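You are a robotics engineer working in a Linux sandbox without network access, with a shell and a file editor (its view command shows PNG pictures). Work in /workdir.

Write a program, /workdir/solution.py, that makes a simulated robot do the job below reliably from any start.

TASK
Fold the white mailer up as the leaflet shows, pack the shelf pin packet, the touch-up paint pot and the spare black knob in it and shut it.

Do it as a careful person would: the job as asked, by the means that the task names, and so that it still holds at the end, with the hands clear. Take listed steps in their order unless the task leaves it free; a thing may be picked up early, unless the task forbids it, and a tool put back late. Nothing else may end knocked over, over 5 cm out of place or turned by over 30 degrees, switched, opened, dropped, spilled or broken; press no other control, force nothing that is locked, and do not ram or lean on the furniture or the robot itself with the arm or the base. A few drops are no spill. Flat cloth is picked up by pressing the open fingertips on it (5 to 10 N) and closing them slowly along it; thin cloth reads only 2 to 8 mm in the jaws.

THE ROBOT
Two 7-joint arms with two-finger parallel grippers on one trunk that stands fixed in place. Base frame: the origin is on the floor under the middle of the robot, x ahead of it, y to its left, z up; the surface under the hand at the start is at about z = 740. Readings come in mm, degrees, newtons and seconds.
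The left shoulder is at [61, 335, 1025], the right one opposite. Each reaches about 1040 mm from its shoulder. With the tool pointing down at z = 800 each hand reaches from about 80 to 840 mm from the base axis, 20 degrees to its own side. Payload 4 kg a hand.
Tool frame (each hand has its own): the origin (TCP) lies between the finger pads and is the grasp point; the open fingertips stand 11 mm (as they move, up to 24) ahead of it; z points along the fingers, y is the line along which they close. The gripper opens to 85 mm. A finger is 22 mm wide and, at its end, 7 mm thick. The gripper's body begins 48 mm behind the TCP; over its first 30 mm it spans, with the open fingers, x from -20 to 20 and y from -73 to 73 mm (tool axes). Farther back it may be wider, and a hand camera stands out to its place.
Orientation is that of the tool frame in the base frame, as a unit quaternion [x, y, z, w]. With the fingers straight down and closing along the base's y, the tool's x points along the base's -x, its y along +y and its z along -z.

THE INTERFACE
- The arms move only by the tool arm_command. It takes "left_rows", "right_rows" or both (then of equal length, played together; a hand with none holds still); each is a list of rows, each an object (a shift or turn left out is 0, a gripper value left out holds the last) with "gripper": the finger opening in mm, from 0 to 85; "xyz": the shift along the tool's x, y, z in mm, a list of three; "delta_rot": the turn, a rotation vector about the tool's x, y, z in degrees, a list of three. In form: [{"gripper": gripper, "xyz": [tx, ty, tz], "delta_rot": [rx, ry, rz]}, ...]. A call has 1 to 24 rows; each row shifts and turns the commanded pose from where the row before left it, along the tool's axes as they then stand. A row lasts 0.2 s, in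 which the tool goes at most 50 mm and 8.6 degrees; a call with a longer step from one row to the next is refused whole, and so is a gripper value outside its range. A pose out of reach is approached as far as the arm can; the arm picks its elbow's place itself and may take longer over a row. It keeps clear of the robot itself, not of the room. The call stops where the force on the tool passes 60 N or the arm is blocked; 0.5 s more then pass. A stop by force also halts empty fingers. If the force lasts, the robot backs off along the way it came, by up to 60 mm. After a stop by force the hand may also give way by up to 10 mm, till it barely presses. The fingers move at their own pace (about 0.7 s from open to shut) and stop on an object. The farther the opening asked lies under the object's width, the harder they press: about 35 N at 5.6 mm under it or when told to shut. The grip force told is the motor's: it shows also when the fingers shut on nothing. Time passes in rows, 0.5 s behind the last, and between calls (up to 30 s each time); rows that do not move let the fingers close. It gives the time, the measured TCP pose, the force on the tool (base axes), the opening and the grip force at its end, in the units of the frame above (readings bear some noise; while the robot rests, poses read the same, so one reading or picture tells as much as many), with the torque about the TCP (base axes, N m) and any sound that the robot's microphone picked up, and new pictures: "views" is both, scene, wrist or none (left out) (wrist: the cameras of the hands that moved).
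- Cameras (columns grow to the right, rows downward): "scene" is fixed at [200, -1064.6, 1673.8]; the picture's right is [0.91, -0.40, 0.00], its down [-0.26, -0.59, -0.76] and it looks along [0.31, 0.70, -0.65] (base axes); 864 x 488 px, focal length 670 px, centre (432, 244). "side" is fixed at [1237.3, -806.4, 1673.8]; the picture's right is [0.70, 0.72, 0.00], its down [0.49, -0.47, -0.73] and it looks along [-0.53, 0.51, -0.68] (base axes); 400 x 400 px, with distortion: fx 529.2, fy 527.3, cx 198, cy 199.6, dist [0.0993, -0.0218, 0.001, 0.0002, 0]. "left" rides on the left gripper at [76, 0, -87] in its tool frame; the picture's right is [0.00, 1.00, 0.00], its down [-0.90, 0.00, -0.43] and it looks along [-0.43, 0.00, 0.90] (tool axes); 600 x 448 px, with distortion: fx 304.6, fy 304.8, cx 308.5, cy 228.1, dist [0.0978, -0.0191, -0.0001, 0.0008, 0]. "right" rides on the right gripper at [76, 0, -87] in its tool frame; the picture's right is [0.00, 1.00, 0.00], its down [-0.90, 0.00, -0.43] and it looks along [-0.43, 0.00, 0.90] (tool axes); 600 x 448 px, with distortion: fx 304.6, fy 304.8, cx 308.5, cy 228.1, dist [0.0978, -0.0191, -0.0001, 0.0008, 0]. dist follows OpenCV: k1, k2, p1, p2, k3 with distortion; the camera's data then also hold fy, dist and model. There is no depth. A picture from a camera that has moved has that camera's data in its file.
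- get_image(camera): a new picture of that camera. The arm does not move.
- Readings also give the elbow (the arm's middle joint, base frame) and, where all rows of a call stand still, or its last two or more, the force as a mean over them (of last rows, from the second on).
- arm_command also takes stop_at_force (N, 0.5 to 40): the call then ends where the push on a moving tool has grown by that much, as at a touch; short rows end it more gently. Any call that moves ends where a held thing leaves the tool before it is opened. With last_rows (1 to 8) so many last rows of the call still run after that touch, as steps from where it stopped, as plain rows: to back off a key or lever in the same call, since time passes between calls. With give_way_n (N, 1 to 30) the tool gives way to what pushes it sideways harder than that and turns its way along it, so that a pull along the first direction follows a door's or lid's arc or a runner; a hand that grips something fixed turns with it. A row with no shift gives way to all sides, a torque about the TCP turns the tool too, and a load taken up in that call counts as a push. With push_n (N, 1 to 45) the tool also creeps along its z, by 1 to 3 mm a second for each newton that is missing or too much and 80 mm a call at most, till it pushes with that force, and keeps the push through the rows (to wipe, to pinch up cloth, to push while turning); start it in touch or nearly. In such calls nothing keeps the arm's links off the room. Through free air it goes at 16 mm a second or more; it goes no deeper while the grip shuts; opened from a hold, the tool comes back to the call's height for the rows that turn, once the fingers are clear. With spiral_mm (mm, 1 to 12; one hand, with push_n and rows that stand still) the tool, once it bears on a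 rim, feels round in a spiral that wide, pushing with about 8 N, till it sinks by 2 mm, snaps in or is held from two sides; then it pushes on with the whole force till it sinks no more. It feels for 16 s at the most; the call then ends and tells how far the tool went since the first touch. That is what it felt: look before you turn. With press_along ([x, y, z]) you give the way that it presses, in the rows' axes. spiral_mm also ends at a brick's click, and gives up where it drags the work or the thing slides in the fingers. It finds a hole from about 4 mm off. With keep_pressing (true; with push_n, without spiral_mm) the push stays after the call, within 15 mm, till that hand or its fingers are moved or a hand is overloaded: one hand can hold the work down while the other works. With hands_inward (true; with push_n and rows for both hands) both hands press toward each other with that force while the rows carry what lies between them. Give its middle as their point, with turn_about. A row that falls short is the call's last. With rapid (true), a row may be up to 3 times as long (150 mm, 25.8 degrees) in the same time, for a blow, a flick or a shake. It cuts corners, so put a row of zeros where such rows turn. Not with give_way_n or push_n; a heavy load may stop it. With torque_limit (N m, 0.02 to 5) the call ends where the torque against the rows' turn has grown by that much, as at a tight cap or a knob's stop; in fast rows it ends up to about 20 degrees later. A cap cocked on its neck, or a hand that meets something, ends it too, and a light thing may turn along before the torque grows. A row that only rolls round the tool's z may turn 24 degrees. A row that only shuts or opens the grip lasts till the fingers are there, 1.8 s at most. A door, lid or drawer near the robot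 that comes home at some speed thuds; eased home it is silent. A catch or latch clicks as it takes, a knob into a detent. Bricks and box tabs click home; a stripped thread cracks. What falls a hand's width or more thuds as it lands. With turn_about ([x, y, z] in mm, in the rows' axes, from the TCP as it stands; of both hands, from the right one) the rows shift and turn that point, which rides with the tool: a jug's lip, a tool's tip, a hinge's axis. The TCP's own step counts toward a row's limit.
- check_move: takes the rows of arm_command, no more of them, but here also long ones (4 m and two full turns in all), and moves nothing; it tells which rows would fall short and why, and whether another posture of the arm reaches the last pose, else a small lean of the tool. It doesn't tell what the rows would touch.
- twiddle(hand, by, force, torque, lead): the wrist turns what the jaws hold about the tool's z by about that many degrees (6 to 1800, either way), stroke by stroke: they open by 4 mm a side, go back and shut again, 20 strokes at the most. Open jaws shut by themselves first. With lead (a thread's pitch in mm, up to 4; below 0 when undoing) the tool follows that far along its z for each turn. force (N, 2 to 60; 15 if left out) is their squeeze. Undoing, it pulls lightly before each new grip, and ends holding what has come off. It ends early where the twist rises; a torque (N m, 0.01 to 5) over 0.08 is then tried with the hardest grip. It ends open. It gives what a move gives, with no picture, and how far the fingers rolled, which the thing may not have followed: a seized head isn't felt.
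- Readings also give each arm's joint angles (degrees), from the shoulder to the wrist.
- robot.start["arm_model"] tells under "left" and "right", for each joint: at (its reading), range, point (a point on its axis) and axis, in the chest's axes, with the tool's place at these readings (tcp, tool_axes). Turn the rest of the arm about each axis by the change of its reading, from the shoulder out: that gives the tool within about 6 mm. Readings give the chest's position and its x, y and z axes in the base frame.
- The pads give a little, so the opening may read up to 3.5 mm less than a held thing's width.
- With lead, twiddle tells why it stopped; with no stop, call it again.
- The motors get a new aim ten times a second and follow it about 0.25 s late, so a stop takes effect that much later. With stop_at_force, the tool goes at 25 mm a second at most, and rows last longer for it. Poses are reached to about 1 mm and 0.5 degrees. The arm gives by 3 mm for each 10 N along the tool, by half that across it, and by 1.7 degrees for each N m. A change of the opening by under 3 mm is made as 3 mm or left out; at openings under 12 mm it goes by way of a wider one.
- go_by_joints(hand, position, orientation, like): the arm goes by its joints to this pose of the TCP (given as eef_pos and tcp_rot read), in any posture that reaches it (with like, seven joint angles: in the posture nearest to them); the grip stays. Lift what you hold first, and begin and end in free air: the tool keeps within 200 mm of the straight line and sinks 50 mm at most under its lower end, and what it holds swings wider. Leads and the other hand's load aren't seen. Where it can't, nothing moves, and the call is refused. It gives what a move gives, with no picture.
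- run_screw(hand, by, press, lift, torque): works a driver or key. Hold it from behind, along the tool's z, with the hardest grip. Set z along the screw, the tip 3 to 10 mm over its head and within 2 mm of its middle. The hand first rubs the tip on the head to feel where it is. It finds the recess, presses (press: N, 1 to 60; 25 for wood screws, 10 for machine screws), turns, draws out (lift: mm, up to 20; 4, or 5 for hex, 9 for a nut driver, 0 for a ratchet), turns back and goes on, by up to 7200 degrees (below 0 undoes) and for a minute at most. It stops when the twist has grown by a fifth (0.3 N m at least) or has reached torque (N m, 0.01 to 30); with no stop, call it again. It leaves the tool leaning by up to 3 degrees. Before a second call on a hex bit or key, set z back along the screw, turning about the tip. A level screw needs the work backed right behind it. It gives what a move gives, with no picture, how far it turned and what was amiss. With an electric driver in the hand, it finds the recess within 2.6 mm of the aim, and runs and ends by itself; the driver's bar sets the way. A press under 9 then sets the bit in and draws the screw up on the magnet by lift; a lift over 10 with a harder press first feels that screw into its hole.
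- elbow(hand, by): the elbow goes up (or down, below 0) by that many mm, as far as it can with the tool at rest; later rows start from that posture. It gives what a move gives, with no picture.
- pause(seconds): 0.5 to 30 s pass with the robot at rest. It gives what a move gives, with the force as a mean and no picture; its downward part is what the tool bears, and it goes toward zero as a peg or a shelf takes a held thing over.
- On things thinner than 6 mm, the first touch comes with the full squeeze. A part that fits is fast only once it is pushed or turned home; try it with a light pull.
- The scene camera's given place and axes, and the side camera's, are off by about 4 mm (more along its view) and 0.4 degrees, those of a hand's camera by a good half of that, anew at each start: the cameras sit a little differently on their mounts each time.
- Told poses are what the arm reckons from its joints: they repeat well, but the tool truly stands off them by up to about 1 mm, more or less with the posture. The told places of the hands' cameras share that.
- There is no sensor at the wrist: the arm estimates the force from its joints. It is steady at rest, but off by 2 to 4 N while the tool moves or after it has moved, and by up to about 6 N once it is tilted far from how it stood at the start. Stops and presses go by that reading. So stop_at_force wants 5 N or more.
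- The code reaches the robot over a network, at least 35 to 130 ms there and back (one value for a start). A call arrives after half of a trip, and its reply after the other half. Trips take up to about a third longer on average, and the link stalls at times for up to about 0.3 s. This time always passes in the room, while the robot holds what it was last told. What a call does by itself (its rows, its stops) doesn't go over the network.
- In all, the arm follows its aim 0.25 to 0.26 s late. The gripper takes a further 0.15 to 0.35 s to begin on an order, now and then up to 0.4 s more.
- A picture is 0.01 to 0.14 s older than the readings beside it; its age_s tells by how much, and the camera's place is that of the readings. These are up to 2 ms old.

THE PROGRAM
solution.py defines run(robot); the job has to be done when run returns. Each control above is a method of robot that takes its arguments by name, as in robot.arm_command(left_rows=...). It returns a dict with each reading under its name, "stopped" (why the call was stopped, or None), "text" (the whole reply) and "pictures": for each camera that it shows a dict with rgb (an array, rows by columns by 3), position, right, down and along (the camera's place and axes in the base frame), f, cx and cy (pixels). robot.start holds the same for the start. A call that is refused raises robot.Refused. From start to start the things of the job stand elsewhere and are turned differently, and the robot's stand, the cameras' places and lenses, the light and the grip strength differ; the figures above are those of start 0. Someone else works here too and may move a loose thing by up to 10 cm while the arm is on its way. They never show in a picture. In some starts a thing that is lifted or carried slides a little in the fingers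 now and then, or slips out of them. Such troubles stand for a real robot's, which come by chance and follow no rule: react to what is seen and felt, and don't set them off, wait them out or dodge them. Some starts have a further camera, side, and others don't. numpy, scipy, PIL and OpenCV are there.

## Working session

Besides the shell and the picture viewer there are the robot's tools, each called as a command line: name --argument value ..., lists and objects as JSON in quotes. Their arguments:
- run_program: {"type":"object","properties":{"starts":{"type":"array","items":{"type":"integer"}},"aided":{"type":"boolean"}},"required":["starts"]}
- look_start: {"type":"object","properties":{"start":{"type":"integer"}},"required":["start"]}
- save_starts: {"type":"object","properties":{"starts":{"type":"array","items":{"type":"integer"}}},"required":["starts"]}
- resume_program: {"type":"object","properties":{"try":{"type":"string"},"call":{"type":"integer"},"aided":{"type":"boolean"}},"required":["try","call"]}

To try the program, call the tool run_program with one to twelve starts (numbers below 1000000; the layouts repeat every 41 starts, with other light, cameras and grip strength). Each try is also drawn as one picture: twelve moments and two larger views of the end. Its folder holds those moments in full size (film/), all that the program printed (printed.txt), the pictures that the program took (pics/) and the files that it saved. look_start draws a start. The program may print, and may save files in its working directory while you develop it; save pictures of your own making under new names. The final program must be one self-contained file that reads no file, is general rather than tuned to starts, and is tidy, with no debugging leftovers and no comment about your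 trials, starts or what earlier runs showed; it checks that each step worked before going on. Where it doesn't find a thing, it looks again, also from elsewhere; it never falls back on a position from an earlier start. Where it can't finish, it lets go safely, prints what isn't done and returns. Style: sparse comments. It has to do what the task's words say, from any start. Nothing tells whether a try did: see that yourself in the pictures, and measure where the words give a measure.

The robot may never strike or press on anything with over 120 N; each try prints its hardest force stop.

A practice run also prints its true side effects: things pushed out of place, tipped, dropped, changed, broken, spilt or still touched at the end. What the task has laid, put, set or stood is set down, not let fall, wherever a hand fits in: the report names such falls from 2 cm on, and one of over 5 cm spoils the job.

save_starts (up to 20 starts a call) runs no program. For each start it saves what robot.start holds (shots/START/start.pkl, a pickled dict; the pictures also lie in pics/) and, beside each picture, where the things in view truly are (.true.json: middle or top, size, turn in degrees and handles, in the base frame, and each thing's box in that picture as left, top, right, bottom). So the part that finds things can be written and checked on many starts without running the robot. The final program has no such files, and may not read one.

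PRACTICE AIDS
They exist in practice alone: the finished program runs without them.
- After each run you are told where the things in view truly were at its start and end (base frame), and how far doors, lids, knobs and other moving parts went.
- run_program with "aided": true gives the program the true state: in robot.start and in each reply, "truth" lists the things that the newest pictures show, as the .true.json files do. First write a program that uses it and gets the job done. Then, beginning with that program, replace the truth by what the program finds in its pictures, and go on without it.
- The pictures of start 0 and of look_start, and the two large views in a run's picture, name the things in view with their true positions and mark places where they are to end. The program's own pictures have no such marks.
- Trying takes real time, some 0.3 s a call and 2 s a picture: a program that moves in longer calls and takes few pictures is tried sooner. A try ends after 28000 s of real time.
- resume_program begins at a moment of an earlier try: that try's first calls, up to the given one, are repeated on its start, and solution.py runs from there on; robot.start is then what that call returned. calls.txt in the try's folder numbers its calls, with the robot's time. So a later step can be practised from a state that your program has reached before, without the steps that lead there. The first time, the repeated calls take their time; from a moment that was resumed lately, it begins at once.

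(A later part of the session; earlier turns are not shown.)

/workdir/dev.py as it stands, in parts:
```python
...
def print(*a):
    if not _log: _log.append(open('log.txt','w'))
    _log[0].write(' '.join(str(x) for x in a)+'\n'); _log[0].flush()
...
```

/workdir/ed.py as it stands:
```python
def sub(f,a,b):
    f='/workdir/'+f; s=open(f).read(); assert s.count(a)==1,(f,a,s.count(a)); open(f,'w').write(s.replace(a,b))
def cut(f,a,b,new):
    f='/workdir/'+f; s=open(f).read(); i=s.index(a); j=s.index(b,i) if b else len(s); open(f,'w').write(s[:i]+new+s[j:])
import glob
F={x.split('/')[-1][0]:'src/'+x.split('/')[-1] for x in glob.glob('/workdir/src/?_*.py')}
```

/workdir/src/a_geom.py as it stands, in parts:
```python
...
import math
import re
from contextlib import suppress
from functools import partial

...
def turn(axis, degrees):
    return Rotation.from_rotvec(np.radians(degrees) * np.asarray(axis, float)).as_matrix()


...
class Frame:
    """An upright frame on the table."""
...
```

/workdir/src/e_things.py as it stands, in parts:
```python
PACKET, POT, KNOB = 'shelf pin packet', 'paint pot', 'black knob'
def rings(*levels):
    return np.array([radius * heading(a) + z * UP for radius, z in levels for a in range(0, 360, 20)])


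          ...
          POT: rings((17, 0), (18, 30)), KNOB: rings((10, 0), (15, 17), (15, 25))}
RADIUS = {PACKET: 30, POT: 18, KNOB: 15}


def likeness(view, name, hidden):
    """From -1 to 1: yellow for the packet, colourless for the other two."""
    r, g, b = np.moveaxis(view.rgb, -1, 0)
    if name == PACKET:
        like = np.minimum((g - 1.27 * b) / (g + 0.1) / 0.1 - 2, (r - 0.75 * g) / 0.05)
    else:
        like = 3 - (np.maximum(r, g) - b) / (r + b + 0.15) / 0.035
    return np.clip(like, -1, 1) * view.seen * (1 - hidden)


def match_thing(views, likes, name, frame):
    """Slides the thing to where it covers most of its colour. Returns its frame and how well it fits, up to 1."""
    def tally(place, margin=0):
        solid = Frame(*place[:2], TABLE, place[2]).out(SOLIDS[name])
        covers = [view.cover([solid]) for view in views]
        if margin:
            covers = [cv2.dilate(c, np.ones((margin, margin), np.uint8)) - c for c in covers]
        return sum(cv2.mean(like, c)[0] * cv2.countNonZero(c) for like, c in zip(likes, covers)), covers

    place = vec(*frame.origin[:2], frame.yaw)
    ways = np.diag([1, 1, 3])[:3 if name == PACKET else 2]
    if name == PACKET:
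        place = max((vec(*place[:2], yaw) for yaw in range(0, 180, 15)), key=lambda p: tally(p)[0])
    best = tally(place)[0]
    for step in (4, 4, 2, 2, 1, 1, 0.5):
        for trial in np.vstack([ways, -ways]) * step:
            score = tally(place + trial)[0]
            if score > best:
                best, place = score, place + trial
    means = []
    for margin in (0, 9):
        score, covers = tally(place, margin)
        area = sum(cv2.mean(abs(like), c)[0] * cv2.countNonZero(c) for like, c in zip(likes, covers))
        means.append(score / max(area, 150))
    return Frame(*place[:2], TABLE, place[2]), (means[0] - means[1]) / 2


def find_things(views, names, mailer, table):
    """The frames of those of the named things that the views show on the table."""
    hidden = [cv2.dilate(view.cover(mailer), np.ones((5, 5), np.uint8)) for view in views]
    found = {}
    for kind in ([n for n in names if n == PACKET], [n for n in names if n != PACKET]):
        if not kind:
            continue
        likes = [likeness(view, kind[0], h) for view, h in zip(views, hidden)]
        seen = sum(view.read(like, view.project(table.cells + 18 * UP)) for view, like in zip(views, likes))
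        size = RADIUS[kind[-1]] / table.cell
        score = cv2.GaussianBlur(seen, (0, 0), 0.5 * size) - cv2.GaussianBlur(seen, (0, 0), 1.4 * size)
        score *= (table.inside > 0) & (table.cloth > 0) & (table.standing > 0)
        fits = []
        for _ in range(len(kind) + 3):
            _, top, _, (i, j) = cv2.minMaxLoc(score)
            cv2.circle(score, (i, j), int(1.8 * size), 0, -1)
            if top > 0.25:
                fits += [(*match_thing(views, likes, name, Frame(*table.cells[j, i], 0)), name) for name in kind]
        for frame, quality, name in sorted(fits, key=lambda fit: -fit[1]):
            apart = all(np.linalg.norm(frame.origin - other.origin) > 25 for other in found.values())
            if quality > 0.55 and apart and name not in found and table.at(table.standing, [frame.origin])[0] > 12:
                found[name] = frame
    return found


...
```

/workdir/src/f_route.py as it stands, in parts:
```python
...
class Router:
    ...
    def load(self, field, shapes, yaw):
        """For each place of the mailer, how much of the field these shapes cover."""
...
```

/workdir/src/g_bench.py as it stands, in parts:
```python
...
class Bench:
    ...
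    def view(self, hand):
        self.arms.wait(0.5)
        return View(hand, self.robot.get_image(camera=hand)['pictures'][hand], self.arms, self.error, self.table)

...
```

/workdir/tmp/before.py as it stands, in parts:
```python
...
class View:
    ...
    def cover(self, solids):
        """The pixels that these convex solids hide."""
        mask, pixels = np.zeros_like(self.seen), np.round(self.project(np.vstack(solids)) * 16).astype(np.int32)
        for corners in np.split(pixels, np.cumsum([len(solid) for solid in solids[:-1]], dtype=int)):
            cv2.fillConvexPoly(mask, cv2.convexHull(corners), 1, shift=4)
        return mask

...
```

run_program --starts '[31,33,37,39]' --aided true

```text
start 31: the program ran to its end; ended at 1079 s after 450 calls; force stops 0; side effects: none; picture: runs/126_start31/film.png
truly, at the start (base frame, mm): white mailer middle [540.0, -305.0, 742.0], turned -170.0 degrees; shelf pin packet middle [598.0, 39.0, 750.0], turned 113.0 degrees; white mailer inside top [541.0, -309.0, 743.0], turned -170.0 degrees; touch-up paint pot middle [512.0, -121.0, 755.0], turned 61.0 degrees; spare black knob middle [678.0, -31.0, 752.0], turned -165.0 degrees; white mailer right back ear middle [447.0, -407.0, 742.0], turned to -0.0 degrees (shut 90.0, open 0.0); white mailer right lid wing middle [473.0, -491.0, 743.0], turned to 0.1 degrees (shut 90.0, open 0.0); white mailer back wall middle [555.0, -389.0, 742.0], turned to 0.3 degrees (shut 90.0, open 0.0); white mailer right outer wall middle [424.0, -325.0, 742.0], turned to 0.0 degrees (shut 90.0, open 0.0); white mailer lid middle [570.0, -472.0, 743.0], turned to 0.3 degrees (shut 90.0, open 0.0); white mailer right wall top middle [392.0, -331.0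, 742.0], turned to -0.0 degrees (shut 90.0, open 0.0); white mailer right inner wall middle [360.0, -337.0, 742.0], turned to -0.0 degrees (shut 90.0, open 0.0); white mailer tuck flap middle [584.0, -552.0, 744.0], turned to -0.0 degrees (shut 90.0, open 0.0); white mailer right front ear middle [417.0, -240.0, 742.0], turned to -0.0 degrees (shut 90.0, open 0.0); white mailer left lid wing middle [667.0, -456.0, 743.0], turned to -0.0 degrees (shut 90.0, open 0.0); white mailer left back ear middle [663.0, -369.0, 742.0], turned to -0.0 degrees (shut 90.0, open 0.0)
truly, at the end (base frame, mm): white mailer middle [495.0, -68.0, 741.0], turned 180.0 degrees; shelf pin packet middle [495.0, -95.0, 753.0], turned 90.0 degrees; white mailer inside top [495.0, -72.0, 743.0], turned 180.0 degrees; touch-up paint pot middle [519.0, -49.0, 758.0], turned 61.0 degrees; spare black knob middle [463.0, -48.0, 755.0], turned -167.0 degrees; green cloth middle [576.0, -699.0, 741.0], its own corners [[415.0, -889.0, 741.0], [720.0, -888.0, 741.0], [726.0, -523.0, 741.0], [422.0, -524.0, 741.0]], 100% lying open
truly, parts that move: white mailer right back ear turns from 90 (shut) to 0 (open) degrees: -0 at the start, -27.8 to 163.3 on the way, 89.5 at the end; white mailer right lid wing turns from 90 (shut) to 0 (open) degrees: 0.1 at the start, -15.2 to 163.6 on the way, 96.6 at the end; white mailer back wall turns from 90 (shut) to 0 (open) degrees: 0.3 at the start, -0 to 148.2 on the way, 90.9 at the end; white mailer right outer wall turns from 90 (shut) to 0 (open) degrees: 0 at the start, -1.6 to 90.5 on the way, 89.5 at the end; white mailer lid turns from 90 (shut) to 0 (open) degrees: 0.3 at the start, -4.5 to 91.5 on the way, 91.5 at the end; white mailer right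 wall top turns from 90 (shut) to 0 (open) degrees: -0 at the start, -0.2 to 99 on the way, 90 at the end; white mailer right inner wall turns from 90 (shut) to 0 (open) degrees: -0 at the start, -0 to 109 on the way, 89.3 at the end; white mailer tuck flap turns from 90 (shut) to 0 (open) degrees: -0 at the start, -0.5 to 108.7 on the way, 88 at the end

start 33: the program ran to its end; ended at 1204 s after 545 calls; force stops 0; side effects: spare black knob was let fall 2 cm into its place; picture: runs/126_start33/film.png
truly, at the start (base frame, mm): white mailer middle [518.0, -203.0, 742.0], turned -135.0 degrees; shelf pin packet middle [682.0, 18.0, 750.0], turned -165.0 degrees; white mailer inside top [521.0, -206.0, 744.0], turned -135.0 degrees; touch-up paint pot middle [531.0, 161.0, 755.0], turned 120.0 degrees; spare black knob middle [682.0, 165.0, 752.0], turned 179.0 degrees; white mailer right outer wall middle [435.0, -287.0, 742.0], turned to -0.2 degrees (shut 90.0, open 0.0); white mailer right wall top middle [412.0, -310.0, 743.0], turned to -0.0 degrees (shut 90.0, open 0.0); white mailer right back ear middle [501.0, -341.0, 743.0], turned to -0.0 degrees (shut 90.0, open 0.0); white mailer back wall middle [579.0, -264.0, 742.0], turned to 0.3 degrees (shut 90.0, open 0.0); white mailer right front ear middle [381.0, -221.0, 742.0], turned to -0.0 degrees (shut 90.0, open 0.0); white mailer right inner wall middle [389.0, -333.0, 743.0], turned to -0.0 degrees (shut 90.0, open 0.0); white mailer front wall middle [458.0, -143.0, 742.0], turned to 0.1 degrees (shut 90.0, open 0.0); white mailer right lid wing middle [570.0, -394.0, 743.0], turned to 0.1 degrees (shut 90.0, open 0.0); white mailer lid middle [639.0, -323.0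, 743.0], turned to 0.0 degrees (shut 90.0, open 0.0); white mailer left outer wall middle [602.0, -120.0, 742.0], turned to 0.3 degrees (shut 90.0, open 0.0); white mailer left back ear middle [656.0, -185.0, 742.0], turned to 0.0 degrees (shut 90.0, open 0.0)
truly, at the end (base frame, mm): white mailer middle [511.0, -139.0, 741.0], turned -180.0 degrees; shelf pin packet middle [511.0, -162.0, 753.0], turned 0.0 degrees; white mailer inside top [511.0, -143.0, 743.0], turned -180.0 degrees; touch-up paint pot middle [537.0, -118.0, 758.0], turned 120.0 degrees; spare black knob middle [616.0, 106.0, 754.0], turned -178.0 degrees; green cloth middle [577.0, -548.0, 741.0], its own corners [[414.0, -736.0, 741.0], [720.0, -737.0, 741.0], [727.0, -374.0, 741.0], [429.0, -372.0, 741.0]], 100% lying open; white mailer tuck flap middle [511.0, -194.0, 936.0], turned to -0.0 degrees (shut 90.0, open 0.0); white mailer lid middle [511.0, -195.0, 855.0], turned to 0.5 degrees (shut 90.0, open 0.0); white mailer right lid wing middle [437.0, -173.0, 856.0], turned to 97.8 degrees (shut 90.0, open 0.0); leaflet middle [914.0, 10.0, 873.0], turned -84.0 degrees; white mailer left lid wing middle [586.0, -173.0, 856.0], turned to 95.1 degrees (shut 90.0, open 0.0); filler tub middle [505.0, -797.0, 761.0], turned -90.0 degrees; stain bottle middle [593.0, -797.0, 773.0], turned -90.0 degrees; roller sleeve middle [675.0, -797.0, 778.0], turned 90.0 degrees; white mailer back wall middle [511.0, -195.0, 771.0], turned to 90.0 degrees (shut 90.0, open 0.0); white mailer front wall middle [511.0, -82.0, 771.0], turned to 90.2 degrees (shut 90.0, open 0.0)
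truly, parts that move: white mailer right outer wall turns from 90 (shut) to 0 (open) degrees: -0.2 at the start, -0.8 to 90.5 on the way, 89.5 at the end; white mailer right wall top turns from 90 (shut) to 0 (open) degrees: -0 at the start, -0.1 to 99.1 on the way, 91.7 at the end; white mailer right back ear turns from 90 (shut) to 0 (open) degrees: -0 at the start, -49.9 to 166 on the way, 89.5 at the end; white mailer back wall turns from 90 (shut) to 0 (open) degrees: 0.3 at the start, -0.1 to 153.6 on the way, 90 at the end; white mailer right front ear turns from 90 (shut) to 0 (open) degrees: -0 at the start, -45.7 to 156.1 on the way, 89.5 at the end; white mailer right inner wall turns from 90 (shut) to 0 (open) degrees: -0 at the start, -0 to 109.3 on the way, 87.6 at the end; white mailer front wall turns from 90 (shut) to 0 (open) degrees: 0.1 at the start, 0 to 151.2 on the way, 90.2 at the end; white mailer right lid wing turns from 90 (shut) to 0 (open) degrees: 0.1 at the start, -15.2 to 165 on the way, 97.8 at the end

start 37: the program ran to its end; ended at 1094 s after 459 calls; force stops 0; side effects: none; picture: runs/126_start37/film.png
truly, at the start (base frame, mm): white mailer middle [434.0, -57.0, 741.0], turned -95.0 degrees; shelf pin packet middle [411.0, 217.0, 750.0], turned 0.0 degrees; white mailer inside top [438.0, -57.0, 743.0], turned -95.0 degrees; touch-up paint pot middle [600.0, 260.0, 755.0], turned 3.0 degrees; spare black knob middle [552.0, 141.0, 752.0], turned -170.0 degrees; white mailer right back ear middle [509.0, -173.0, 741.0], turned to 0.0 degrees (shut 90.0, open 0.0); white mailer back wall middle [520.0, -64.0, 741.0], turned to -0.0 degrees (shut 90.0, open 0.0); white mailer right lid wing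 middle [596.0, -169.0, 741.0], turned to 0.0 degrees (shut 90.0, open 0.0); white mailer lid middle [604.0, -71.0, 741.0], turned to -0.0 degrees (shut 90.0, open 0.0); white mailer right outer wall middle [424.0, -174.0, 741.0], turned to -0.0 degrees (shut 90.0, open 0.0); white mailer right wall top middle [421.0, -207.0, 741.0], turned to 0.0 degrees (shut 90.0, open 0.0); white mailer right inner wall middle [419.0, -239.0, 741.0], turned to 0.0 degrees (shut 90.0, open 0.0); white mailer tuck flap middle [684.0, -77.0, 741.0], turned to -0.0 degrees (shut 90.0, open 0.0); white mailer left back ear middle [527.0, 46.0, 741.0], turned to 0.0 degrees (shut 90.0, open 0.0); white mailer right front ear middle [340.0, -159.0, 741.0], turned to -0.0 degrees (shut 90.0, open 0.0); white mailer left lid wing middle [613.0, 28.0, 741.0], turned to 0.0 degrees (shut 90.0, open 0.0)
truly, at the end (base frame, mm): white mailer middle [472.0, -75.0, 741.0], turned -180.0 degrees; shelf pin packet middle [473.0, -98.0, 753.0], turned -1.0 degrees; white mailer inside top [472.0, -79.0, 743.0], turned -180.0 degrees; touch-up paint pot middle [500.0, -52.0, 758.0], turned 137.0 degrees; spare black knob middle [445.0, -53.0, 755.0], turned -170.0 degrees; green cloth middle [526.0, -499.0, 741.0], its own corners [[365.0, -689.0, 741.0], [670.0, -688.0, 741.0], [676.0, -323.0, 741.0], [371.0, -324.0, 741.0]], 100% lying open; stain bottle middle [543.0, -747.0, 773.0], turned -90.0 degrees; roller sleeve middle [625.0, -747.0, 778.0], turned 90.0 degrees; filler tub middle [455.0, -747.0, 761.0], turned -90.0 degrees
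truly, parts that move: white mailer right back ear turns from 90 (shut) to 0 (open) degrees: 0 at the start, -49.1 to 163.5 on the way, 89.5 at the end; white mailer back wall turns from 90 (shut) to 0 (open) degrees: -0 at the start, -0.1 to 153.3 on the way, 90.9 at the end; white mailer right lid wing turns from 90 (shut) to 0 (open) degrees: 0 at the start, -15.3 to 160.7 on the way, 94.3 at the end; white mailer lid turns from 90 (shut) to 0 (open) degrees: -0 at the start, -4.7 to 91.5 on the way, 91.5 at the end; white mailer right outer wall turns from 90 (shut) to 0 (open) degrees: -0 at the start, -1.3 to 90.5 on the way, 89.5 at the end; white mailer right wall top turns from 90 (shut) to 0 (open) degrees: 0 at the start, -0.1 to 98.9 on the way, 92.6 at the end; white mailer right inner wall turns from 90 (shut) to 0 (open) degrees: 0 at the start, 0 to 99.3 on the way, 86.7 at the end; white mailer tuck flap turns from 90 (shut) to 0 (open) degrees: -0 at the start, -0.7 to 108.7 on the way, 88.1 at the end

start 39: the program ran to its end; ended at 1319 s after 557 calls; force stops 0; side effects: none; picture: runs/126_start39/film.png
truly, at the start (base frame, mm): white mailer middle [468.0, -244.0, 741.0], turned -61.0 degrees; shelf pin packet middle [669.0, 19.0, 750.0], turned 114.0 degrees; white mailer inside top [472.0, -242.0, 743.0], turned -61.0 degrees; touch-up paint pot middle [518.0, 51.0, 755.0], turned 169.0 degrees; spare black knob middle [447.0, -7.0, 752.0], turned -106.0 degrees; white mailer front wall middle [394.0, -287.0, 741.0], turned to 0.0 degrees (shut 90.0, open 0.0); white mailer right front ear middle [449.0, -382.0, 741.0], turned to -0.0 degrees (shut 90.0, open 0.0); white mailer right outer wall middle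 [526.0, -347.0, 741.0], turned to -0.0 degrees (shut 90.0, open 0.0); white mailer right wall top middle [543.0, -376.0, 741.0], turned to 0.0 degrees (shut 90.0, open 0.0); white mailer left inner wall middle [378.0, -85.0, 741.0], turned to 0.0 degrees (shut 90.0, open 0.0); white mailer back wall middle [543.0, -202.0, 741.0], turned to -0.0 degrees (shut 90.0, open 0.0); white mailer left back ear middle [488.0, -107.0, 741.0], turned to 0.0 degrees (shut 90.0, open 0.0); white mailer right inner wall middle [559.0, -404.0, 741.0], turned to 0.0 degrees (shut 90.0, open 0.0); white mailer left lid wing middle [569.0, -74.0, 741.0], turned to 0.0 degrees (shut 90.0, open 0.0); white mailer right back ear middle [596.0, -298.0, 741.0], turned to 0.0 degrees (shut 90.0, open 0.0); white mailer left front ear middle [341.0, -190.0, 741.0], turned to -0.0 degrees (shut 90.0, open 0.0)
truly, at the end (base frame, mm): white mailer middle [455.0, -76.0, 741.0], turned 180.0 degrees; shelf pin packet middle [453.0, -103.0, 753.0], turned 0.0 degrees; white mailer inside top [455.0, -80.0, 743.0], turned 180.0 degrees; touch-up paint pot middle [481.0, -55.0, 758.0], turned 169.0 degrees; spare black knob middle [428.0, -55.0, 755.0], turned -104.0 degrees; green cloth middle [526.0, -699.0, 741.0], its own corners [[365.0, -889.0, 741.0], [670.0, -887.0, 741.0], [677.0, -522.0, 741.0], [371.0, -524.0, 741.0]], 100% lying open
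truly, parts that move: white mailer front wall turns from 90 (shut) to 0 (open) degrees: 0 at the start, 0 to 149.8 on the way, 89.5 at the end; white mailer right front ear turns from 90 (shut) to 0 (open) degrees: -0 at the start, -40.1 to 155.3 on the way, 89.5 at the end; white mailer right outer wall turns from 90 (shut) to 0 (open) degrees: -0 at the start, -0.3 to 90.5 on the way, 89.5 at the end; white mailer right wall top turns from 90 (shut) to 0 (open) degrees: 0 at the start, 0 to 98.9 on the way, 90.6 at the end; white mailer left inner wall turns from 90 (shut) to 0 (open) degrees: 0 at the start, 0 to 109.4 on the way, 88.9 at the end; white mailer back wall turns from 90 (shut) to 0 (open) degrees: -0 at the start, -0.3 to 152 on the way, 90.9 at the end; white mailer left back ear turns from 90 (shut) to 0 (open) degrees: 0 at the start, -44 to 157 on the way, 89.5 at the end; white mailer right inner wall turns from 90 (shut) to 0 (open) degrees: 0 at the start, 0 to 108.9 on the way, 88.7 at the end
```

```bash
cd /workdir; ./S 126 | cut -c1-170; tail -32 runs/126_start33/log.txt | cut -c1-200
```

```text
== 126_start31 drags 1 changed [0, 2834, 2079, 1162]
   set aside paint pot
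   R#167 268 wall z 70 box z 31 13 l F[ 0  1 -1] dz0.0 r F[-2  0  3] dz-0.6
   R#169 269 wall z 69 box z 31 13 l F[ 0  1 -2] dz-0.1 r F[-2  1  4] dz-1.2
   R#171 270 wall z 69 box z 30 13 l F[ 0  0 -2] dz-0.3 r F[-2  1  2] dz-0.1
   R#173 271 wall z 32 box z 2 0 l F[1 0 0] dz0.1 r F[-2  1  1] dz-1.2
   W#181 [9.2]
   R#243 268 wall z 73 box z 33 12 l F[0 0 1] dz-3.7 r F[-2  0  1] dz-0.7
   R#245 269 wall z 72 box z 32 12 l F[ 0 -1  0] dz-3.7 r F[-2  0  2] dz-0.8
   R#247 270 wall z 72 box z 32 12 l F[1 1 0] dz-4.8 r F[-2  0  2] dz-0.9
   R#249 271 wall z 31 box z 2 0 l F[ 1  0 -1] dz-4.9 r F[-2  0  3] dz-0.5
   W#257 [9.2]
DONE 448
END w+=97
== 126_start33 drags 2 changed [0, 3057, 1908, 0, 0, 0, 0, 0]
   J#24 look/travel right [ 381. -307. 1060.] [ 30.  10. -17.] [-109   23 -124  112   15   63   11]
While trying to make room for the mailer: stopped in row 9 (left hand): the held thing left the tool; the commanded pose is now the measured one
   R#188 268 wall z 67 box z 29 12 l F[-2 -1 -2] dz2.7 r F[-1  1  0] dz1.5
   R#190 269 wall z 66 box z 29 12 l F[-1 -1 -1] dz2.6 r F[0 0 0] dz1.1
   R#192 270 wall z 66 box z 29 12 l F[-1 -1 -1] dz2.5 r F[-2  1  0] dz1.3
   R#194 271 wall z 34 box z 2 0 l F[0 0 0] dz3.9 r F[-2  1 -1] dz1.2
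   W#202 [9.2]
   R#264 268 wall z 72 box z 32 12 l F[-3 -1 -1] dz-0.8 r F[-1  1 -2] dz-0.6
   R#266 269 wall z 71 box z 32 12 l F[-2 -1 -1] dz-0.1 r F[-1  2 -2] dz-0.9
   R#268 270 wall z 71 box z 32 12 l F[-1 -1  0] dz-0.1 r F[-1  2 -2] dz-0.9
   R#270 271 wall z 34 box z 2 0 l F[ 0 -1 -2] dz-0.4 r F[-1  0  2] dz-0.2
   W#278 [9.2]
   MOVED shelf pin packet 196 [600.5  94.5]
While trying to pack the black knob: stopped in row 6 (left hand): the held thing left the tool; the commanded pose is now the measured one
While trying to pack the black knob: the black knob was not found
While trying to pack the black knob: the black knob was not found
While trying to pack the black knob: the black knob was not found
While trying to pack the black knob: the black knob was not found
Traceback (most recent call last):
  File "/workdir/dev.py", line 98, in drive
    else: J.achieve(what,action,check)
          ~~~~~~~~~^^^^^^^^^^^^^^^^^^^
  File "/workdir/src/k_job.py", line 84, in achieve
    raise Failed(f'five tries to {what} did not hold')
dev.Failed: five tries to pack the black knob did not hold
== 126_start37 drags 2 changed [0, 3106, 2052, 1419]
   J#24 look/travel right [ 381. -307. 1060.] [ 30.  10. -17.] [-108   23 -124  112   16   63   10]
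   R#180 268 wall z 69 box z 30 12 l F[1 1 1] dz0.1 r F[-1 -1  2] dz-0.3
   R#182 269 wall z 69 box z 30 12 l F[2 1 1] dz0.1 r F[2 0 2] dz-0.7
   R#184 270 wall z 68 box z 30 12 l F[2 1 1] dz-0.1 r F[0 0 2] dz-0.5
   R#186 271 wall z 33 box z 1 0 l F[0 1 2] dz-0.0 r F[0 0 1] dz-0.6
   W#194 [9.2]
   R#255 268 wall z 72 box z 32 12 l F[0 1 0] dz-1.6 r F[3 0 0] dz-0.6
   R#257 269 wall z 72 box z 32 12 l F[-1  2  0] dz-1.5 r F[2 0 0] dz-0.2
   R#259 270 wall z 72 box z 32 12 l F[0 0 0] dz-1.6 r F[2 0 0] dz-0.5
   R#261 271 wall z 32 box z 2 0 l F[2 0 0] dz-1.8 r F[-1  1  5] dz-0.0
   W#271 [9.2]
DONE 457
END
== 126_start39 drags 3 changed [0, 0, 3118, 1866, 1272]
#149 side 532,-207,90 q0.57 e--=92 e-+=92 | err [-1.6  0.5  0.1] bw=79 Lbe=92 Lfe=91
   R#164 268 wall z 68 box z 30 12 l F[-1  0  0] dz-1.5 r F[ 2  0 -4] dz1.1
   R#166 269 wall z 68 box z 30 12 l F[-1  0  0] dz-1.4 r F[ 1  0 -2] dz0.4
   R#168 270 wall z 68 box z 30 12 l F[-1  0  0] dz-1.6 r F[-1  3 -1] dz2.0
   R#170 271 wall z 34 box z 2 1 l F[1 1 1] dz-0.9 r F[-1  3 -2] dz1.8
   W#178 [9.2]
   R#240 268 wall z 2 box z 2 0 l F[-1 -2  0] dz-3.0 r F[ 0 -2 -5] dz0.6
   R#242 269 wall z 2 box z 2 0 l F[-1  0  2] dz-3.3 r F[ 0 -2 -3] dz0.5
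   R#244 270 wall z 2 box z 2 0 l F[ 0 -1  1] dz-3.5 r F[ 1 -2 -3] dz0.5
   R#246 271 wall z 4 box z 3 1 l F[0 0 1] dz-3.2 r F[-8  5 34] dz18.6
   W#254 [3.2]
   W#258 [3.2]
   W#262 [3.2]
   W#266 [3.6]
   lag #279 side/let_go right [ 4.4 -0.3 17.6] 2 [-61  81 -82  90  47  67  72]
#288 is_locked 471,-309,89 q0.81 o+=10 | err [-1.6 -1.2 -0.6] Rbe=89
   R#322 268 wall z 72 box z 33 12 l F[ 0 -2 -1] dz0.4 r F[ 2  0 -5] dz0.8
   R#324 269 wall z 72 box z 33 12 l F[ 1 -1  0] dz0.4 r F[ 2  0 -5] dz0.8
   R#326 270 wall z 72 box z 33 12 l F[ 0 -1  1] dz0.1 r F[ 1  0 -5] dz0.7
   R#328 271 wall z 33 box z 2 0 l F[1 0 0] dz-0.2 r F[-1  0  1] dz1.3
   W#336 [9.6]
While trying to pack the shelf pin packet: the shelf pin packet is not between the fingers
DONE 555
END
#318 stands 514,-196,90 q0.99 w+=92 | err [ 0.2 -1.3  0.2] Rlidwing=98
#340 stands 513,-194,90 q0.98 w-=92 | err [-1.1  0.6  0. ] Llidwing=95 Rfe=90
#357 look_inside 511,-140,180 q1.00 | err [-0.2 -2.3 -0.2] 
    changed 0
   MOVED shelf pin packet 196 [600.5  94.5]
#382 look_inside 511,-140,180 q0.99 | err [-0.2 -1.2 -0.3] 
    changed 3057
#405 look_inside 511,-140,180 q0.99 | err [-0.3 -1.3 -0.2] 
    changed 1908
While trying to pack the black knob: stopped in row 6 (left hand): the held thing left the tool; the commanded pose is now the measured one
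#426 look_inside 511,-141,180 q1.00 | err [-0.4 -1.6 -0.4] 
    changed 0
While trying to pack the black knob: the black knob was not found
#454 look_inside 511,-140,180 q0.99 | err [ 0.1 -1.4 -0.4] 
    changed 0
While trying to pack the black knob: the black knob was not found
#482 look_inside 511,-141,180 q0.99 | err [-0.2 -1.6 -0.3] 
    changed 0
While trying to pack the black knob: the black knob was not found
#510 look_inside 511,-141,180 q0.99 | err [-0.2 -1.7 -0.4] 
    changed 0
While trying to pack the black knob: the black knob was not found
#538 look_inside 511,-141,180 q0.99 | err [-0.1 -1.9 -0.4] 
    changed 0
Traceback (most recent call last):
  File "/workdir/dev.py", line 98, in drive
    else: J.achieve(what,action,check)
          ~~~~~~~~~^^^^^^^^^^^^^^^^^^^
  File "/workdir/src/k_job.py", line 84, in achieve
    raise Failed(f'five tries to {what} did not hold')
dev.Failed: five tries to pack the black knob did not hold
```

View /workdir/runs/126_start33/film.png

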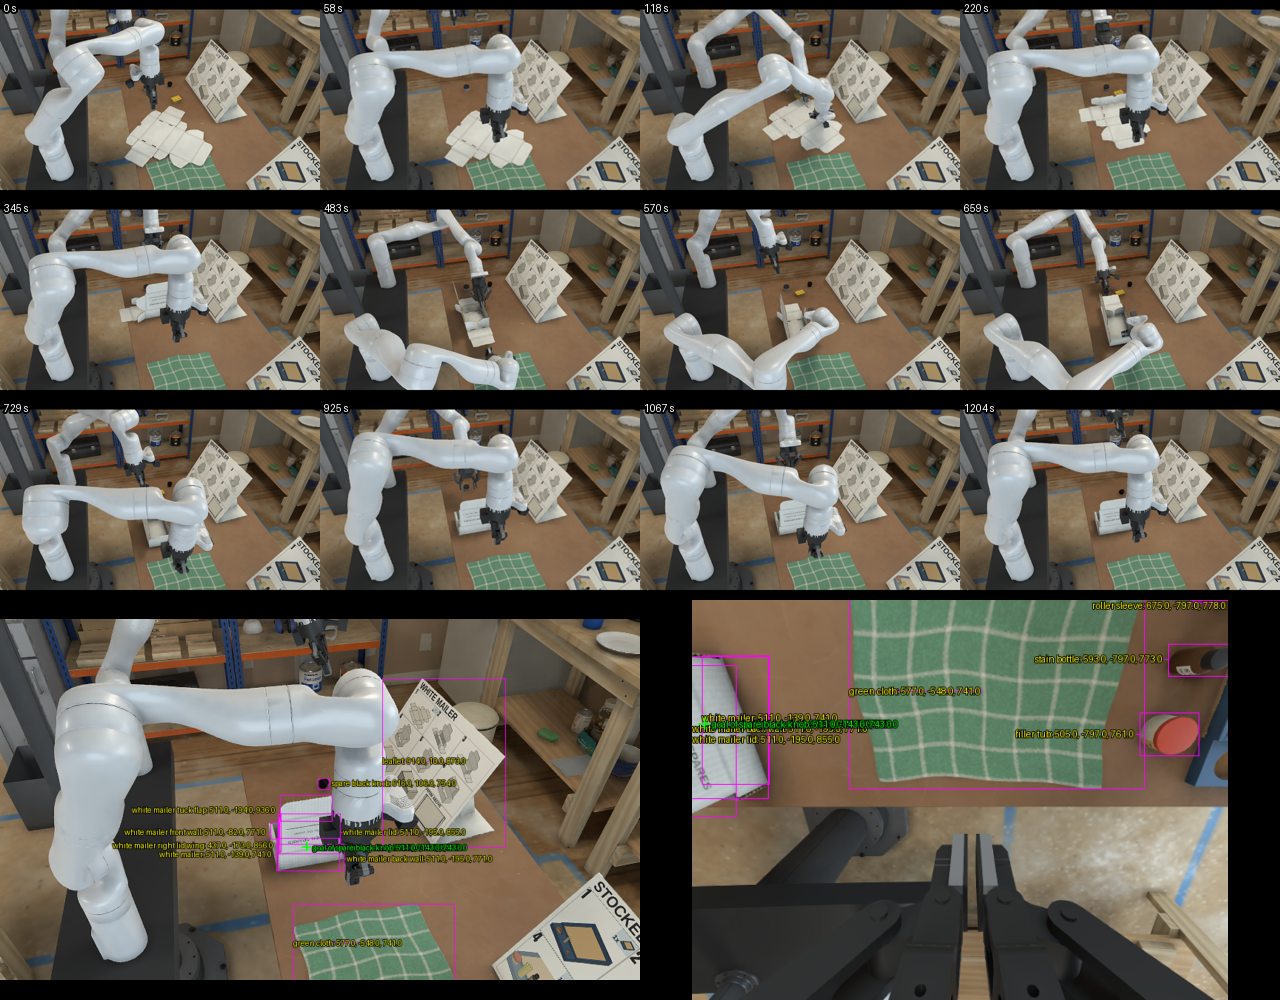

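```bash
cd /workdir && ls runs/126_start33/pics | grep png | tail -42 | tr '\n' ' '; ls runs/126_start33/*.pkl | tail -8
```

```text
451_left.png 455_left.png 468_left.png 469_scene.png 473_left.png 476_left.png 479_left.png 482_left.png 485_left.png 488_left.png 491_left.png 496_left.png 497_scene.png 501_left.png 504_left.png 507_left.png 510_left.png 513_left.png 516_left.png 519_left.png 524_left.png 525_scene.png 529_left.png 532_left.png 535_left.png 538_left.png 541_left.png 544_left.png 547_left.png 552_left.png 553_scene.png 557_left.png 560_left.png 563_left.png 566_left.png 569_left.png 572_left.png 575_left.png 580_left.png 581_scene.png 585_left.png 588_left.png runs/126_start33/state_357.pkl
runs/126_start33/state_382.pkl
runs/126_start33/state_405.pkl
runs/126_start33/state_426.pkl
runs/126_start33/state_454.pkl
runs/126_start33/state_482.pkl
runs/126_start33/state_510.pkl
runs/126_start33/state_538.pkl
```

```bash
cd /workdir && d=runs/126_start33/pics; ./M -c 3 -s 0.9 $d/455_left.png $d/473_left.png $d/476_left.png $d/479_left.png $d/482_left.png $d/485_left.png; cat $d/479_left.true.json 2>/dev/null | head -c 1500; grep -l knob shots/*/pics/*.true.json | head -1 | xargs python -c "
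import json,sys
t=json.load(open(sys.argv[1])); t=t['things'] if isinstance(t,dict) else t
for x in t:
    if 'knob' in x['name'] or 'pot' in x['name'] or 'packet' in x['name']: print(x)"
```

```text
6 (1620, 806)
{'name': 'shelf pin packet', 'centre': [543.0, 25.0, 750.0], 'size': [52.0, 36.0, 20.0], 'yaw': 117.0, 'tilt': 0, 'foot_top_z': [740.0, 760.0], 'box': [222, 199, 270, 241]}
{'name': 'touch-up paint pot', 'centre': [624.0, 34.0, 755.0], 'size': [36.0, 36.0, 30.0], 'yaw': -65.0, 'tilt': 0, 'foot_top_z': [740.0, 770.0], 'box': [243, 256, 270, 287]}
{'name': 'spare black knob', 'centre': [468.0, -2.0, 752.0], 'size': [30.0, 30.0, 25.0], 'yaw': -15.0, 'tilt': 0, 'foot_top_z': [740.0, 765.0], 'box': [204, 154, 231, 181]}
```

View /workdir/tmp/m.png

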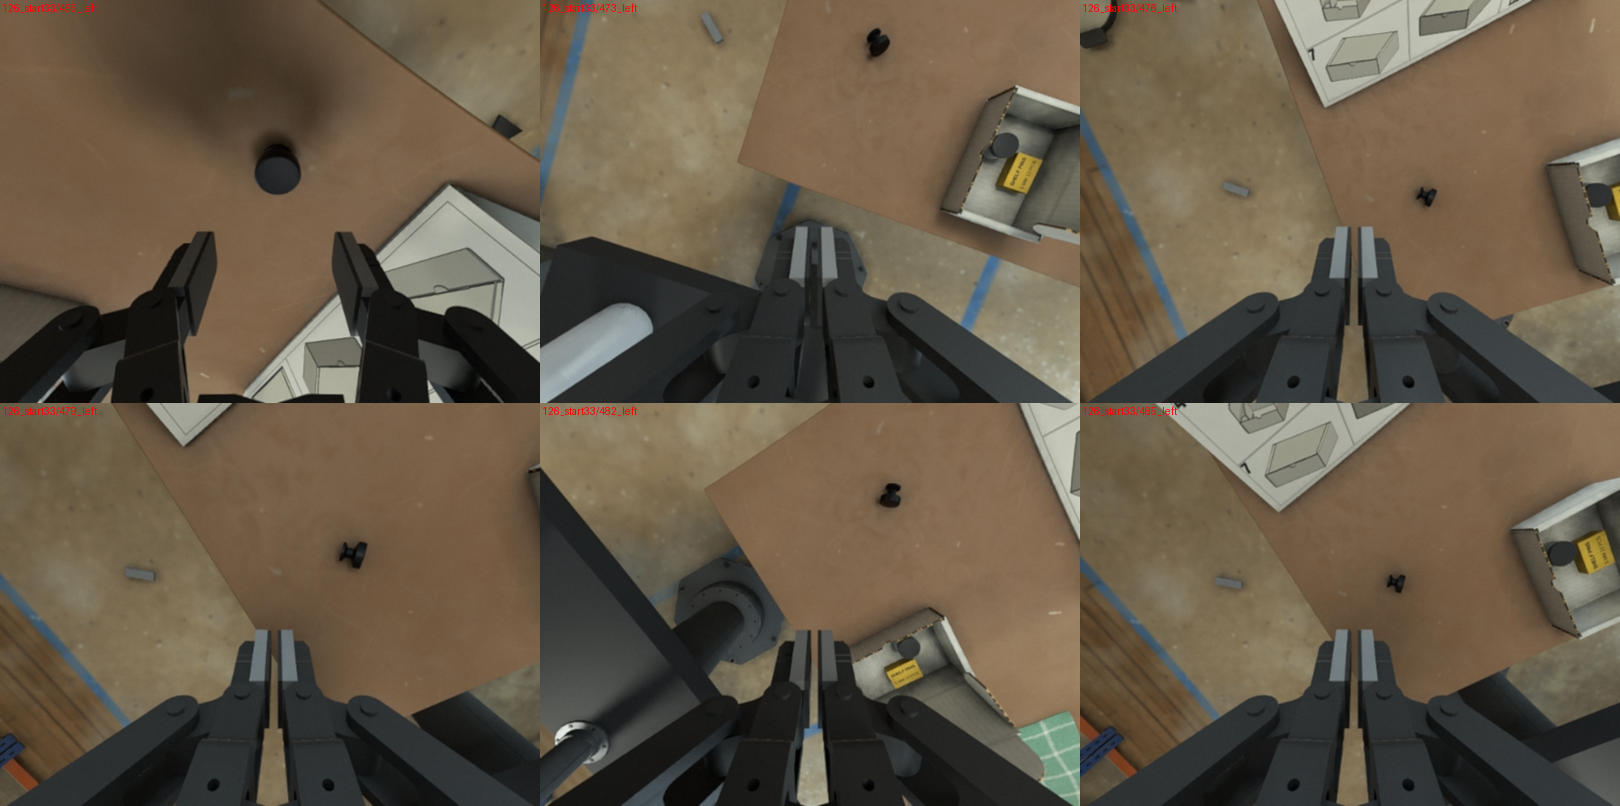

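```bash
cd /workdir && head -20 tmp/t24.py; grep -n "SOLIDS\|HOLDS\|Frame(\*place\|self.things" src/*.py | cut -c1-170; ./M -c 3 -s 4 -b 340,120,440,220 runs/126_start33/pics/479_left.png; cp tmp/m.png tmp/m1.png; ./M -c 1 -s 4 -b 340,60,440,160 runs/126_start33/pics/482_left.png; cp tmp/m.png tmp/m2.png;  ./M -c 1 -s 4 -b 330,0,430,100 runs/126_start33/pics/473_left.png; cp tmp/m.png tmp/m3.png; ./M -c 3 -s 1 tmp/m1.png tmp/m2.png tmp/m3.png
```

```text
import dev,pickle,builtins,glob,json,sys
from dev import *
from PIL import Image
P=builtins.print
class A:
    def __init__(s,w=4): s.w=w; s.now={'right_elbow':vec(0,-900,1400),'left_elbow':vec(0,900,1400)}
    def width(s,h): return s.w
    def where(s,h,p): return vec(0,-900 if h=='right' else 900,1400)
def load(d,n,S,w=4):
    pic=json.load(open(f'{d}/pics/{n}.json')); pic['rgb']=np.array(Image.open(f'{d}/pics/{n}.png').convert('RGB'))
    return View(n.split('_')[1],pic,A(w),S['error'],S['table'])
if __name__=='__main__':
    d='runs/114_start23'; S=pickle.load(open(d+'/state_336.pkl','rb'))
    mt=match_thing
    def m(*a):
        r=mt(*a); P('   ',a[2],r[0].origin.round(),round(r[1],2),S['table'].at(S['table'].inside,[r[0].origin])); return r
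    dev.match_thing=m
    for n in ('380_left','408_left','414_left'):
        v=load(d,n,S); r=find_things([v],list(SOLIDS),slabs(S['box'],S['folds']),S['table']); P(n,{k:f.origin.round() for k,f in r.items()})
        like=likeness(v,POT,0*v.seen); Image.fromarray(((like+1)*127).astype(np.uint8)).save(f'tmp/like_{n}.png')
src/d_mailer.py:114:        return Frame(*place[:2], TABLE, place[2]), angles, dict(zip(hands, glare)), errors
src/e_things.py:10:SOLIDS = {PACKET: np.array([(x, y, z) for x in (-26, 26) for y in (-18, 18) for z in (0, 20)], float),
src/e_things.py:28:        solid = Frame(*place[:2], TABLE, place[2]).out(SOLIDS[name])
src/e_things.py:49:    return Frame(*place[:2], TABLE, place[2]), (means[0] - means[1]) / 2
src/g_bench.py:16:        self.box, self.table, self.things, self.packed = None, None, {}, set()
src/g_bench.py:106:                self.things = find_things(views, list(SOLIDS), self.mailer(), self.table)
src/g_bench.py:107:                if len(self.things) == len(SOLIDS):
src/h_fold.py:8:        return Router(self.table, self.things, self.folds)
src/i_pack.py:4:HOLDS = {PACKET: (25, 11.5, 5), POT: (12, 20, 8), KNOB: (12, 20, 8)}
src/i_pack.py:27:        _, height, depth = HOLDS[self.name]
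src/i_pack.py:65:        return [name for name in SOLIDS if name not in self.packed]
src/i_pack.py:69:        last = [(self.things[name].origin, 330)] if name in self.things else []
src/i_pack.py:74:            self.things.update({other: frame for other, frame in found.items() if other == name or other not in self.things
src/i_pack.py:75:                                or np.linalg.norm(frame.origin - self.things[other].origin) < 130})
src/i_pack.py:88:            if other != hold.name and other in self.things:
src/i_pack.py:89:                gaps.append(np.maximum(np.hypot(*(points - self.things[other].origin).T[:2]) - RADIUS[other], z - 32))
src/i_pack.py:95:        frame, usual = self.things[name], HOLDS[name][0]
src/i_pack.py:113:                (hold, bearing), last = self.choose_hold(name), self.things[name]
src/i_pack.py:119:                self.things[name] = frame
src/i_pack.py:127:        place = self.things[name].origin
src/i_pack.py:153:        self.things[hold.name] = Frame(*place, 0)
src/i_pack.py:157:        return [name for name, frame in self.things.items() if frame.origin[1] - RADIUS[name] < self.table.left - 200]
src/i_pack.py:169:        if hold.lean != HOLDS[name][0]:
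src/k_job.py:69:        for name in SOLIDS:
src/k_job.py:83:            self.things.update(find_things(self.look_round(ROUNDS[1][:2]), self.outside(), self.mailer(), self.table))
1 (400, 400)
1 (400, 400)
1 (400, 400)
3 (1200, 400)
```

View /workdir/tmp/m.png

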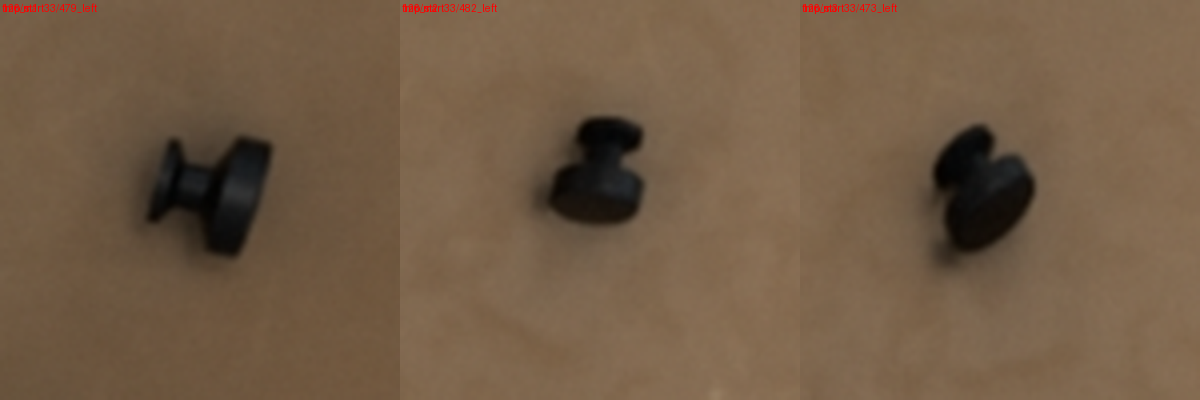

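```bash
cd /workdir && cp -r src tmp/src_126 && ./R - <<'E'
from ed import *
cut(F['e'],"SOLIDS = {","RADIUS = {",'''def tipped(parts, axis, angle):
    parts = [part @ turn(axis, angle).T for part in parts]
    low, high = np.vstack(parts).min(0), np.vstack(parts).max(0)
    return [part - vec(*(low + high)[:2] / 2, low[2]) for part in parts]


CARTON = [np.array([(x, y, z) for x in (-26, 26) for y in (-18, 18) for z in (0, 20)], float)]
JAR = [rings((17, 0), (18, 30))]
SPOOL = [rings((10.5, 0), (10.5, 2), (5, 5)), rings((5, 5), (5, 13)), rings((5, 12), (15, 16), (15, 25))]
# The ways a thing can lie, the usual one first: its convex parts, its widths across and along (one if it is round),
# and for holding it the hand's lean, the height of the hold and its depth on the pads.
Rest = namedtuple('Rest', 'parts widths lean height depth')
RESTS = {PACKET: [Rest(CARTON, (36, 52), 25, 11.5, 5), Rest(tipped(CARTON, EX, 90), (20, 52), 25, 11.5, 5),
                  Rest(tipped(CARTON, EY, 90), (36, 20), 25, 11.5, 5)],
         POT: [Rest(JAR, (36,), 12, 20, 8), Rest(tipped(JAR, EY, 90), (36, 30), 12, 16, 8)],
         KNOB: [Rest(SPOOL, (30,), 12, 20, 8), Rest(tipped(SPOOL, EY, 78), (30, 26), 12, 13, 8),
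                Rest(tipped(SPOOL, EY, 180), (30,), 12, 12.5, 8)]}
''')
sub(F['e'],"""

def likeness(""","""

class Thing(Frame):
    def __init__(self, x, y, yaw, rest):
        super().__init__(x, y, TABLE, yaw)
        self.rest = rest


def likeness(""")
cut(F['e'],"def match_thing(","def find_things(",'''def match_rest(views, likes, rest, near):
    """Slides the shape to where it covers most of its colour. Returns the thing and how well it fits, up to 1."""
    def tally(place, margin=0):
        parts = list(map(Thing(*place, rest).out, rest.parts))
        covers = [view.cover(parts) for view in views]
        if margin:
            covers = [cv2.dilate(c, np.ones((margin, margin), np.uint8)) - c for c in covers]
        return sum(cv2.mean(like, c)[0] * cv2.countNonZero(c) for like, c in zip(likes, covers)), covers

    place, ways = vec(*near[:2], 0), np.diag([1, 1, 3])[:1 + len(rest.widths)]
    best = tally(place)[0]
    for step in (4, 4, 2, 2, 1, 1, 0.5):
        turns = np.outer(range(15, 360, 15), UP)[:23 * (step == 4 and len(rest.widths) > 1)]
        for trial in np.vstack([ways * step, -ways * step, turns]):
            score = tally(place + trial)[0]
            if score > best:
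                best, place = score, place + trial
    means = []
    for margin in (0, 9):
        score, covers = tally(place, margin)
        area = sum(cv2.mean(abs(like), c)[0] * cv2.countNonZero(c) for like, c in zip(likes, covers))
        means.append(score / max(area, 150))
    return Thing(*place, rest), (means[0] - means[1]) / 2


def match_thing(views, likes, name, near):
    """A thing that has fallen may lie another way up."""
    usual = match_rest(views, likes, RESTS[name][0], near)
    others = [match_rest(views, likes, rest, near) for rest in RESTS[name][1:] if usual[1] < 0.85]
    return max([usual] + [(thing, quality - 0.07) for thing, quality in others], key=lambda fit: fit[1])


''')
sub(F['e'],"Frame(*table.cells[j, i], 0)), name)","table.cells[j, i]), name)")
sub(F['a'],"import re\n","import re\nfrom collections import namedtuple\n")
E
sed -n 1,110p src/e_things.py
```

```text
PACKET, POT, KNOB = 'shelf pin packet', 'paint pot', 'black knob'


def rings(*levels):
    return np.array([radius * heading(a) + z * UP for radius, z in levels for a in range(0, 360, 20)])


def tipped(parts, axis, angle):
    parts = [part @ turn(axis, angle).T for part in parts]
    low, high = np.vstack(parts).min(0), np.vstack(parts).max(0)
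    return [part - vec(*(low + high)[:2] / 2, low[2]) for part in parts]


CARTON = [np.array([(x, y, z) for x in (-26, 26) for y in (-18, 18) for z in (0, 20)], float)]
JAR = [rings((17, 0), (18, 30))]
SPOOL = [rings((10.5, 0), (10.5, 2), (5, 5)), rings((5, 5), (5, 13)), rings((5, 12), (15, 16), (15, 25))]
# The ways a thing can lie, the usual one first: its convex parts, its widths across and along (one if it is round),
# and for holding it the hand's lean, the height of the hold and its depth on the pads.
Rest = namedtuple('Rest', 'parts widths lean height depth')
RESTS = {PACKET: [Rest(CARTON, (36, 52), 25, 11.5, 5), Rest(tipped(CARTON, EX, 90), (20, 52), 25, 11.5, 5),
                  Rest(tipped(CARTON, EY, 90), (36, 20), 25, 11.5, 5)],
         POT: [Rest(JAR, (36,), 12, 20, 8), Rest(tipped(JAR, EY, 90), (36, 30), 12, 16, 8)],
         KNOB: [Rest(SPOOL, (30,), 12, 20, 8), Rest(tipped(SPOOL, EY, 78), (30, 26), 12, 13, 8),
                Rest(tipped(SPOOL, EY, 180), (30,), 12, 12.5, 8)]}
RADIUS = {PACKET: 30, POT: 18, KNOB: 15}


class Thing(Frame):
    def __init__(self, x, y, yaw, rest):
        super().__init__(x, y, TABLE, yaw)
        self.rest = rest


def likeness(view, name, hidden):
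    """From -1 to 1: yellow for the packet, colourless for the other two."""
    r, g, b = np.moveaxis(view.rgb, -1, 0)
    if name == PACKET:
        like = np.minimum((g - 1.27 * b) / (g + 0.1) / 0.1 - 2, (r - 0.75 * g) / 0.05)
    else:
        like = 3 - (np.maximum(r, g) - b) / (r + b + 0.15) / 0.035
    return np.clip(like, -1, 1) * view.seen * (1 - hidden)


def match_rest(views, likes, rest, near):
    """Slides the shape to where it covers most of its colour. Returns the thing and how well it fits, up to 1."""
    def tally(place, margin=0):
        parts = list(map(Thing(*place, rest).out, rest.parts))
        covers = [view.cover(parts) for view in views]
        if margin:
            covers = [cv2.dilate(c, np.ones((margin, margin), np.uint8)) - c for c in covers]
        return sum(cv2.mean(like, c)[0] * cv2.countNonZero(c) for like, c in zip(likes, covers)), covers

    place, ways = vec(*near[:2], 0), np.diag([1, 1, 3])[:1 + len(rest.widths)]
    best = tally(place)[0]
    for step in (4, 4, 2, 2, 1, 1, 0.5):
        turns = np.outer(range(15, 360, 15), UP)[:23 * (step == 4 and len(rest.widths) > 1)]
        for trial in np.vstack([ways * step, -ways * step, turns]):
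            score = tally(place + trial)[0]
            if score > best:
                best, place = score, place + trial
    means = []
    for margin in (0, 9):
        score, covers = tally(place, margin)
        area = sum(cv2.mean(abs(like), c)[0] * cv2.countNonZero(c) for like, c in zip(likes, covers))
        means.append(score / max(area, 150))
    return Thing(*place, rest), (means[0] - means[1]) / 2


def match_thing(views, likes, name, near):
    """A thing that has fallen may lie another way up."""
    usual = match_rest(views, likes, RESTS[name][0], near)
    others = [match_rest(views, likes, rest, near) for rest in RESTS[name][1:] if usual[1] < 0.85]
    return max([usual] + [(thing, quality - 0.07) for thing, quality in others], key=lambda fit: fit[1])


def find_things(views, names, mailer, table):
    """The frames of those of the named things that the views show on the table."""
    hidden = [cv2.dilate(view.cover(mailer), np.ones((5, 5), np.uint8)) for view in views]
    found = {}
    for kind in ([n for n in names if n == PACKET], [n for n in names if n != PACKET]):
        if not kind:
            continue
        likes = [likeness(view, kind[0], h) for view, h in zip(views, hidden)]
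        seen = sum(view.read(like, view.project(table.cells + 18 * UP)) for view, like in zip(views, likes))
        size = RADIUS[kind[-1]] / table.cell
        score = cv2.GaussianBlur(seen, (0, 0), 0.5 * size) - cv2.GaussianBlur(seen, (0, 0), 1.4 * size)
        score *= (table.inside > 0) & (table.cloth > 0) & (table.standing > 0)
        fits = []
        for _ in range(len(kind) + 3):
            _, top, _, (i, j) = cv2.minMaxLoc(score)
            cv2.circle(score, (i, j), int(1.8 * size), 0, -1)
            if top > 0.25:
                fits += [(*match_thing(views, likes, name, table.cells[j, i]), name) for name in kind]
        for frame, quality, name in sorted(fits, key=lambda fit: -fit[1]):
            apart = all(np.linalg.norm(frame.origin - other.origin) > 25 for other in found.values())
            if quality > 0.55 and apart and name not in found and table.at(table.standing, [frame.origin])[0] > 12:
                found[name] = frame
    return found


class Table:
    """Distance maps of the table top: inward from its rim, and outward from cloth and from what stands on it."""
    cell = 4

    def __init__(self, views, mailer):
        y, x = np.meshgrid(np.arange(-760, 480, self.cell), np.arange(200, 1000, self.cell))
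        self.cells = np.stack([x, y, 0 * x + TABLE], -1).astype(float)
        brown, green, card, seen = np.zeros((4, *x.shape))
```

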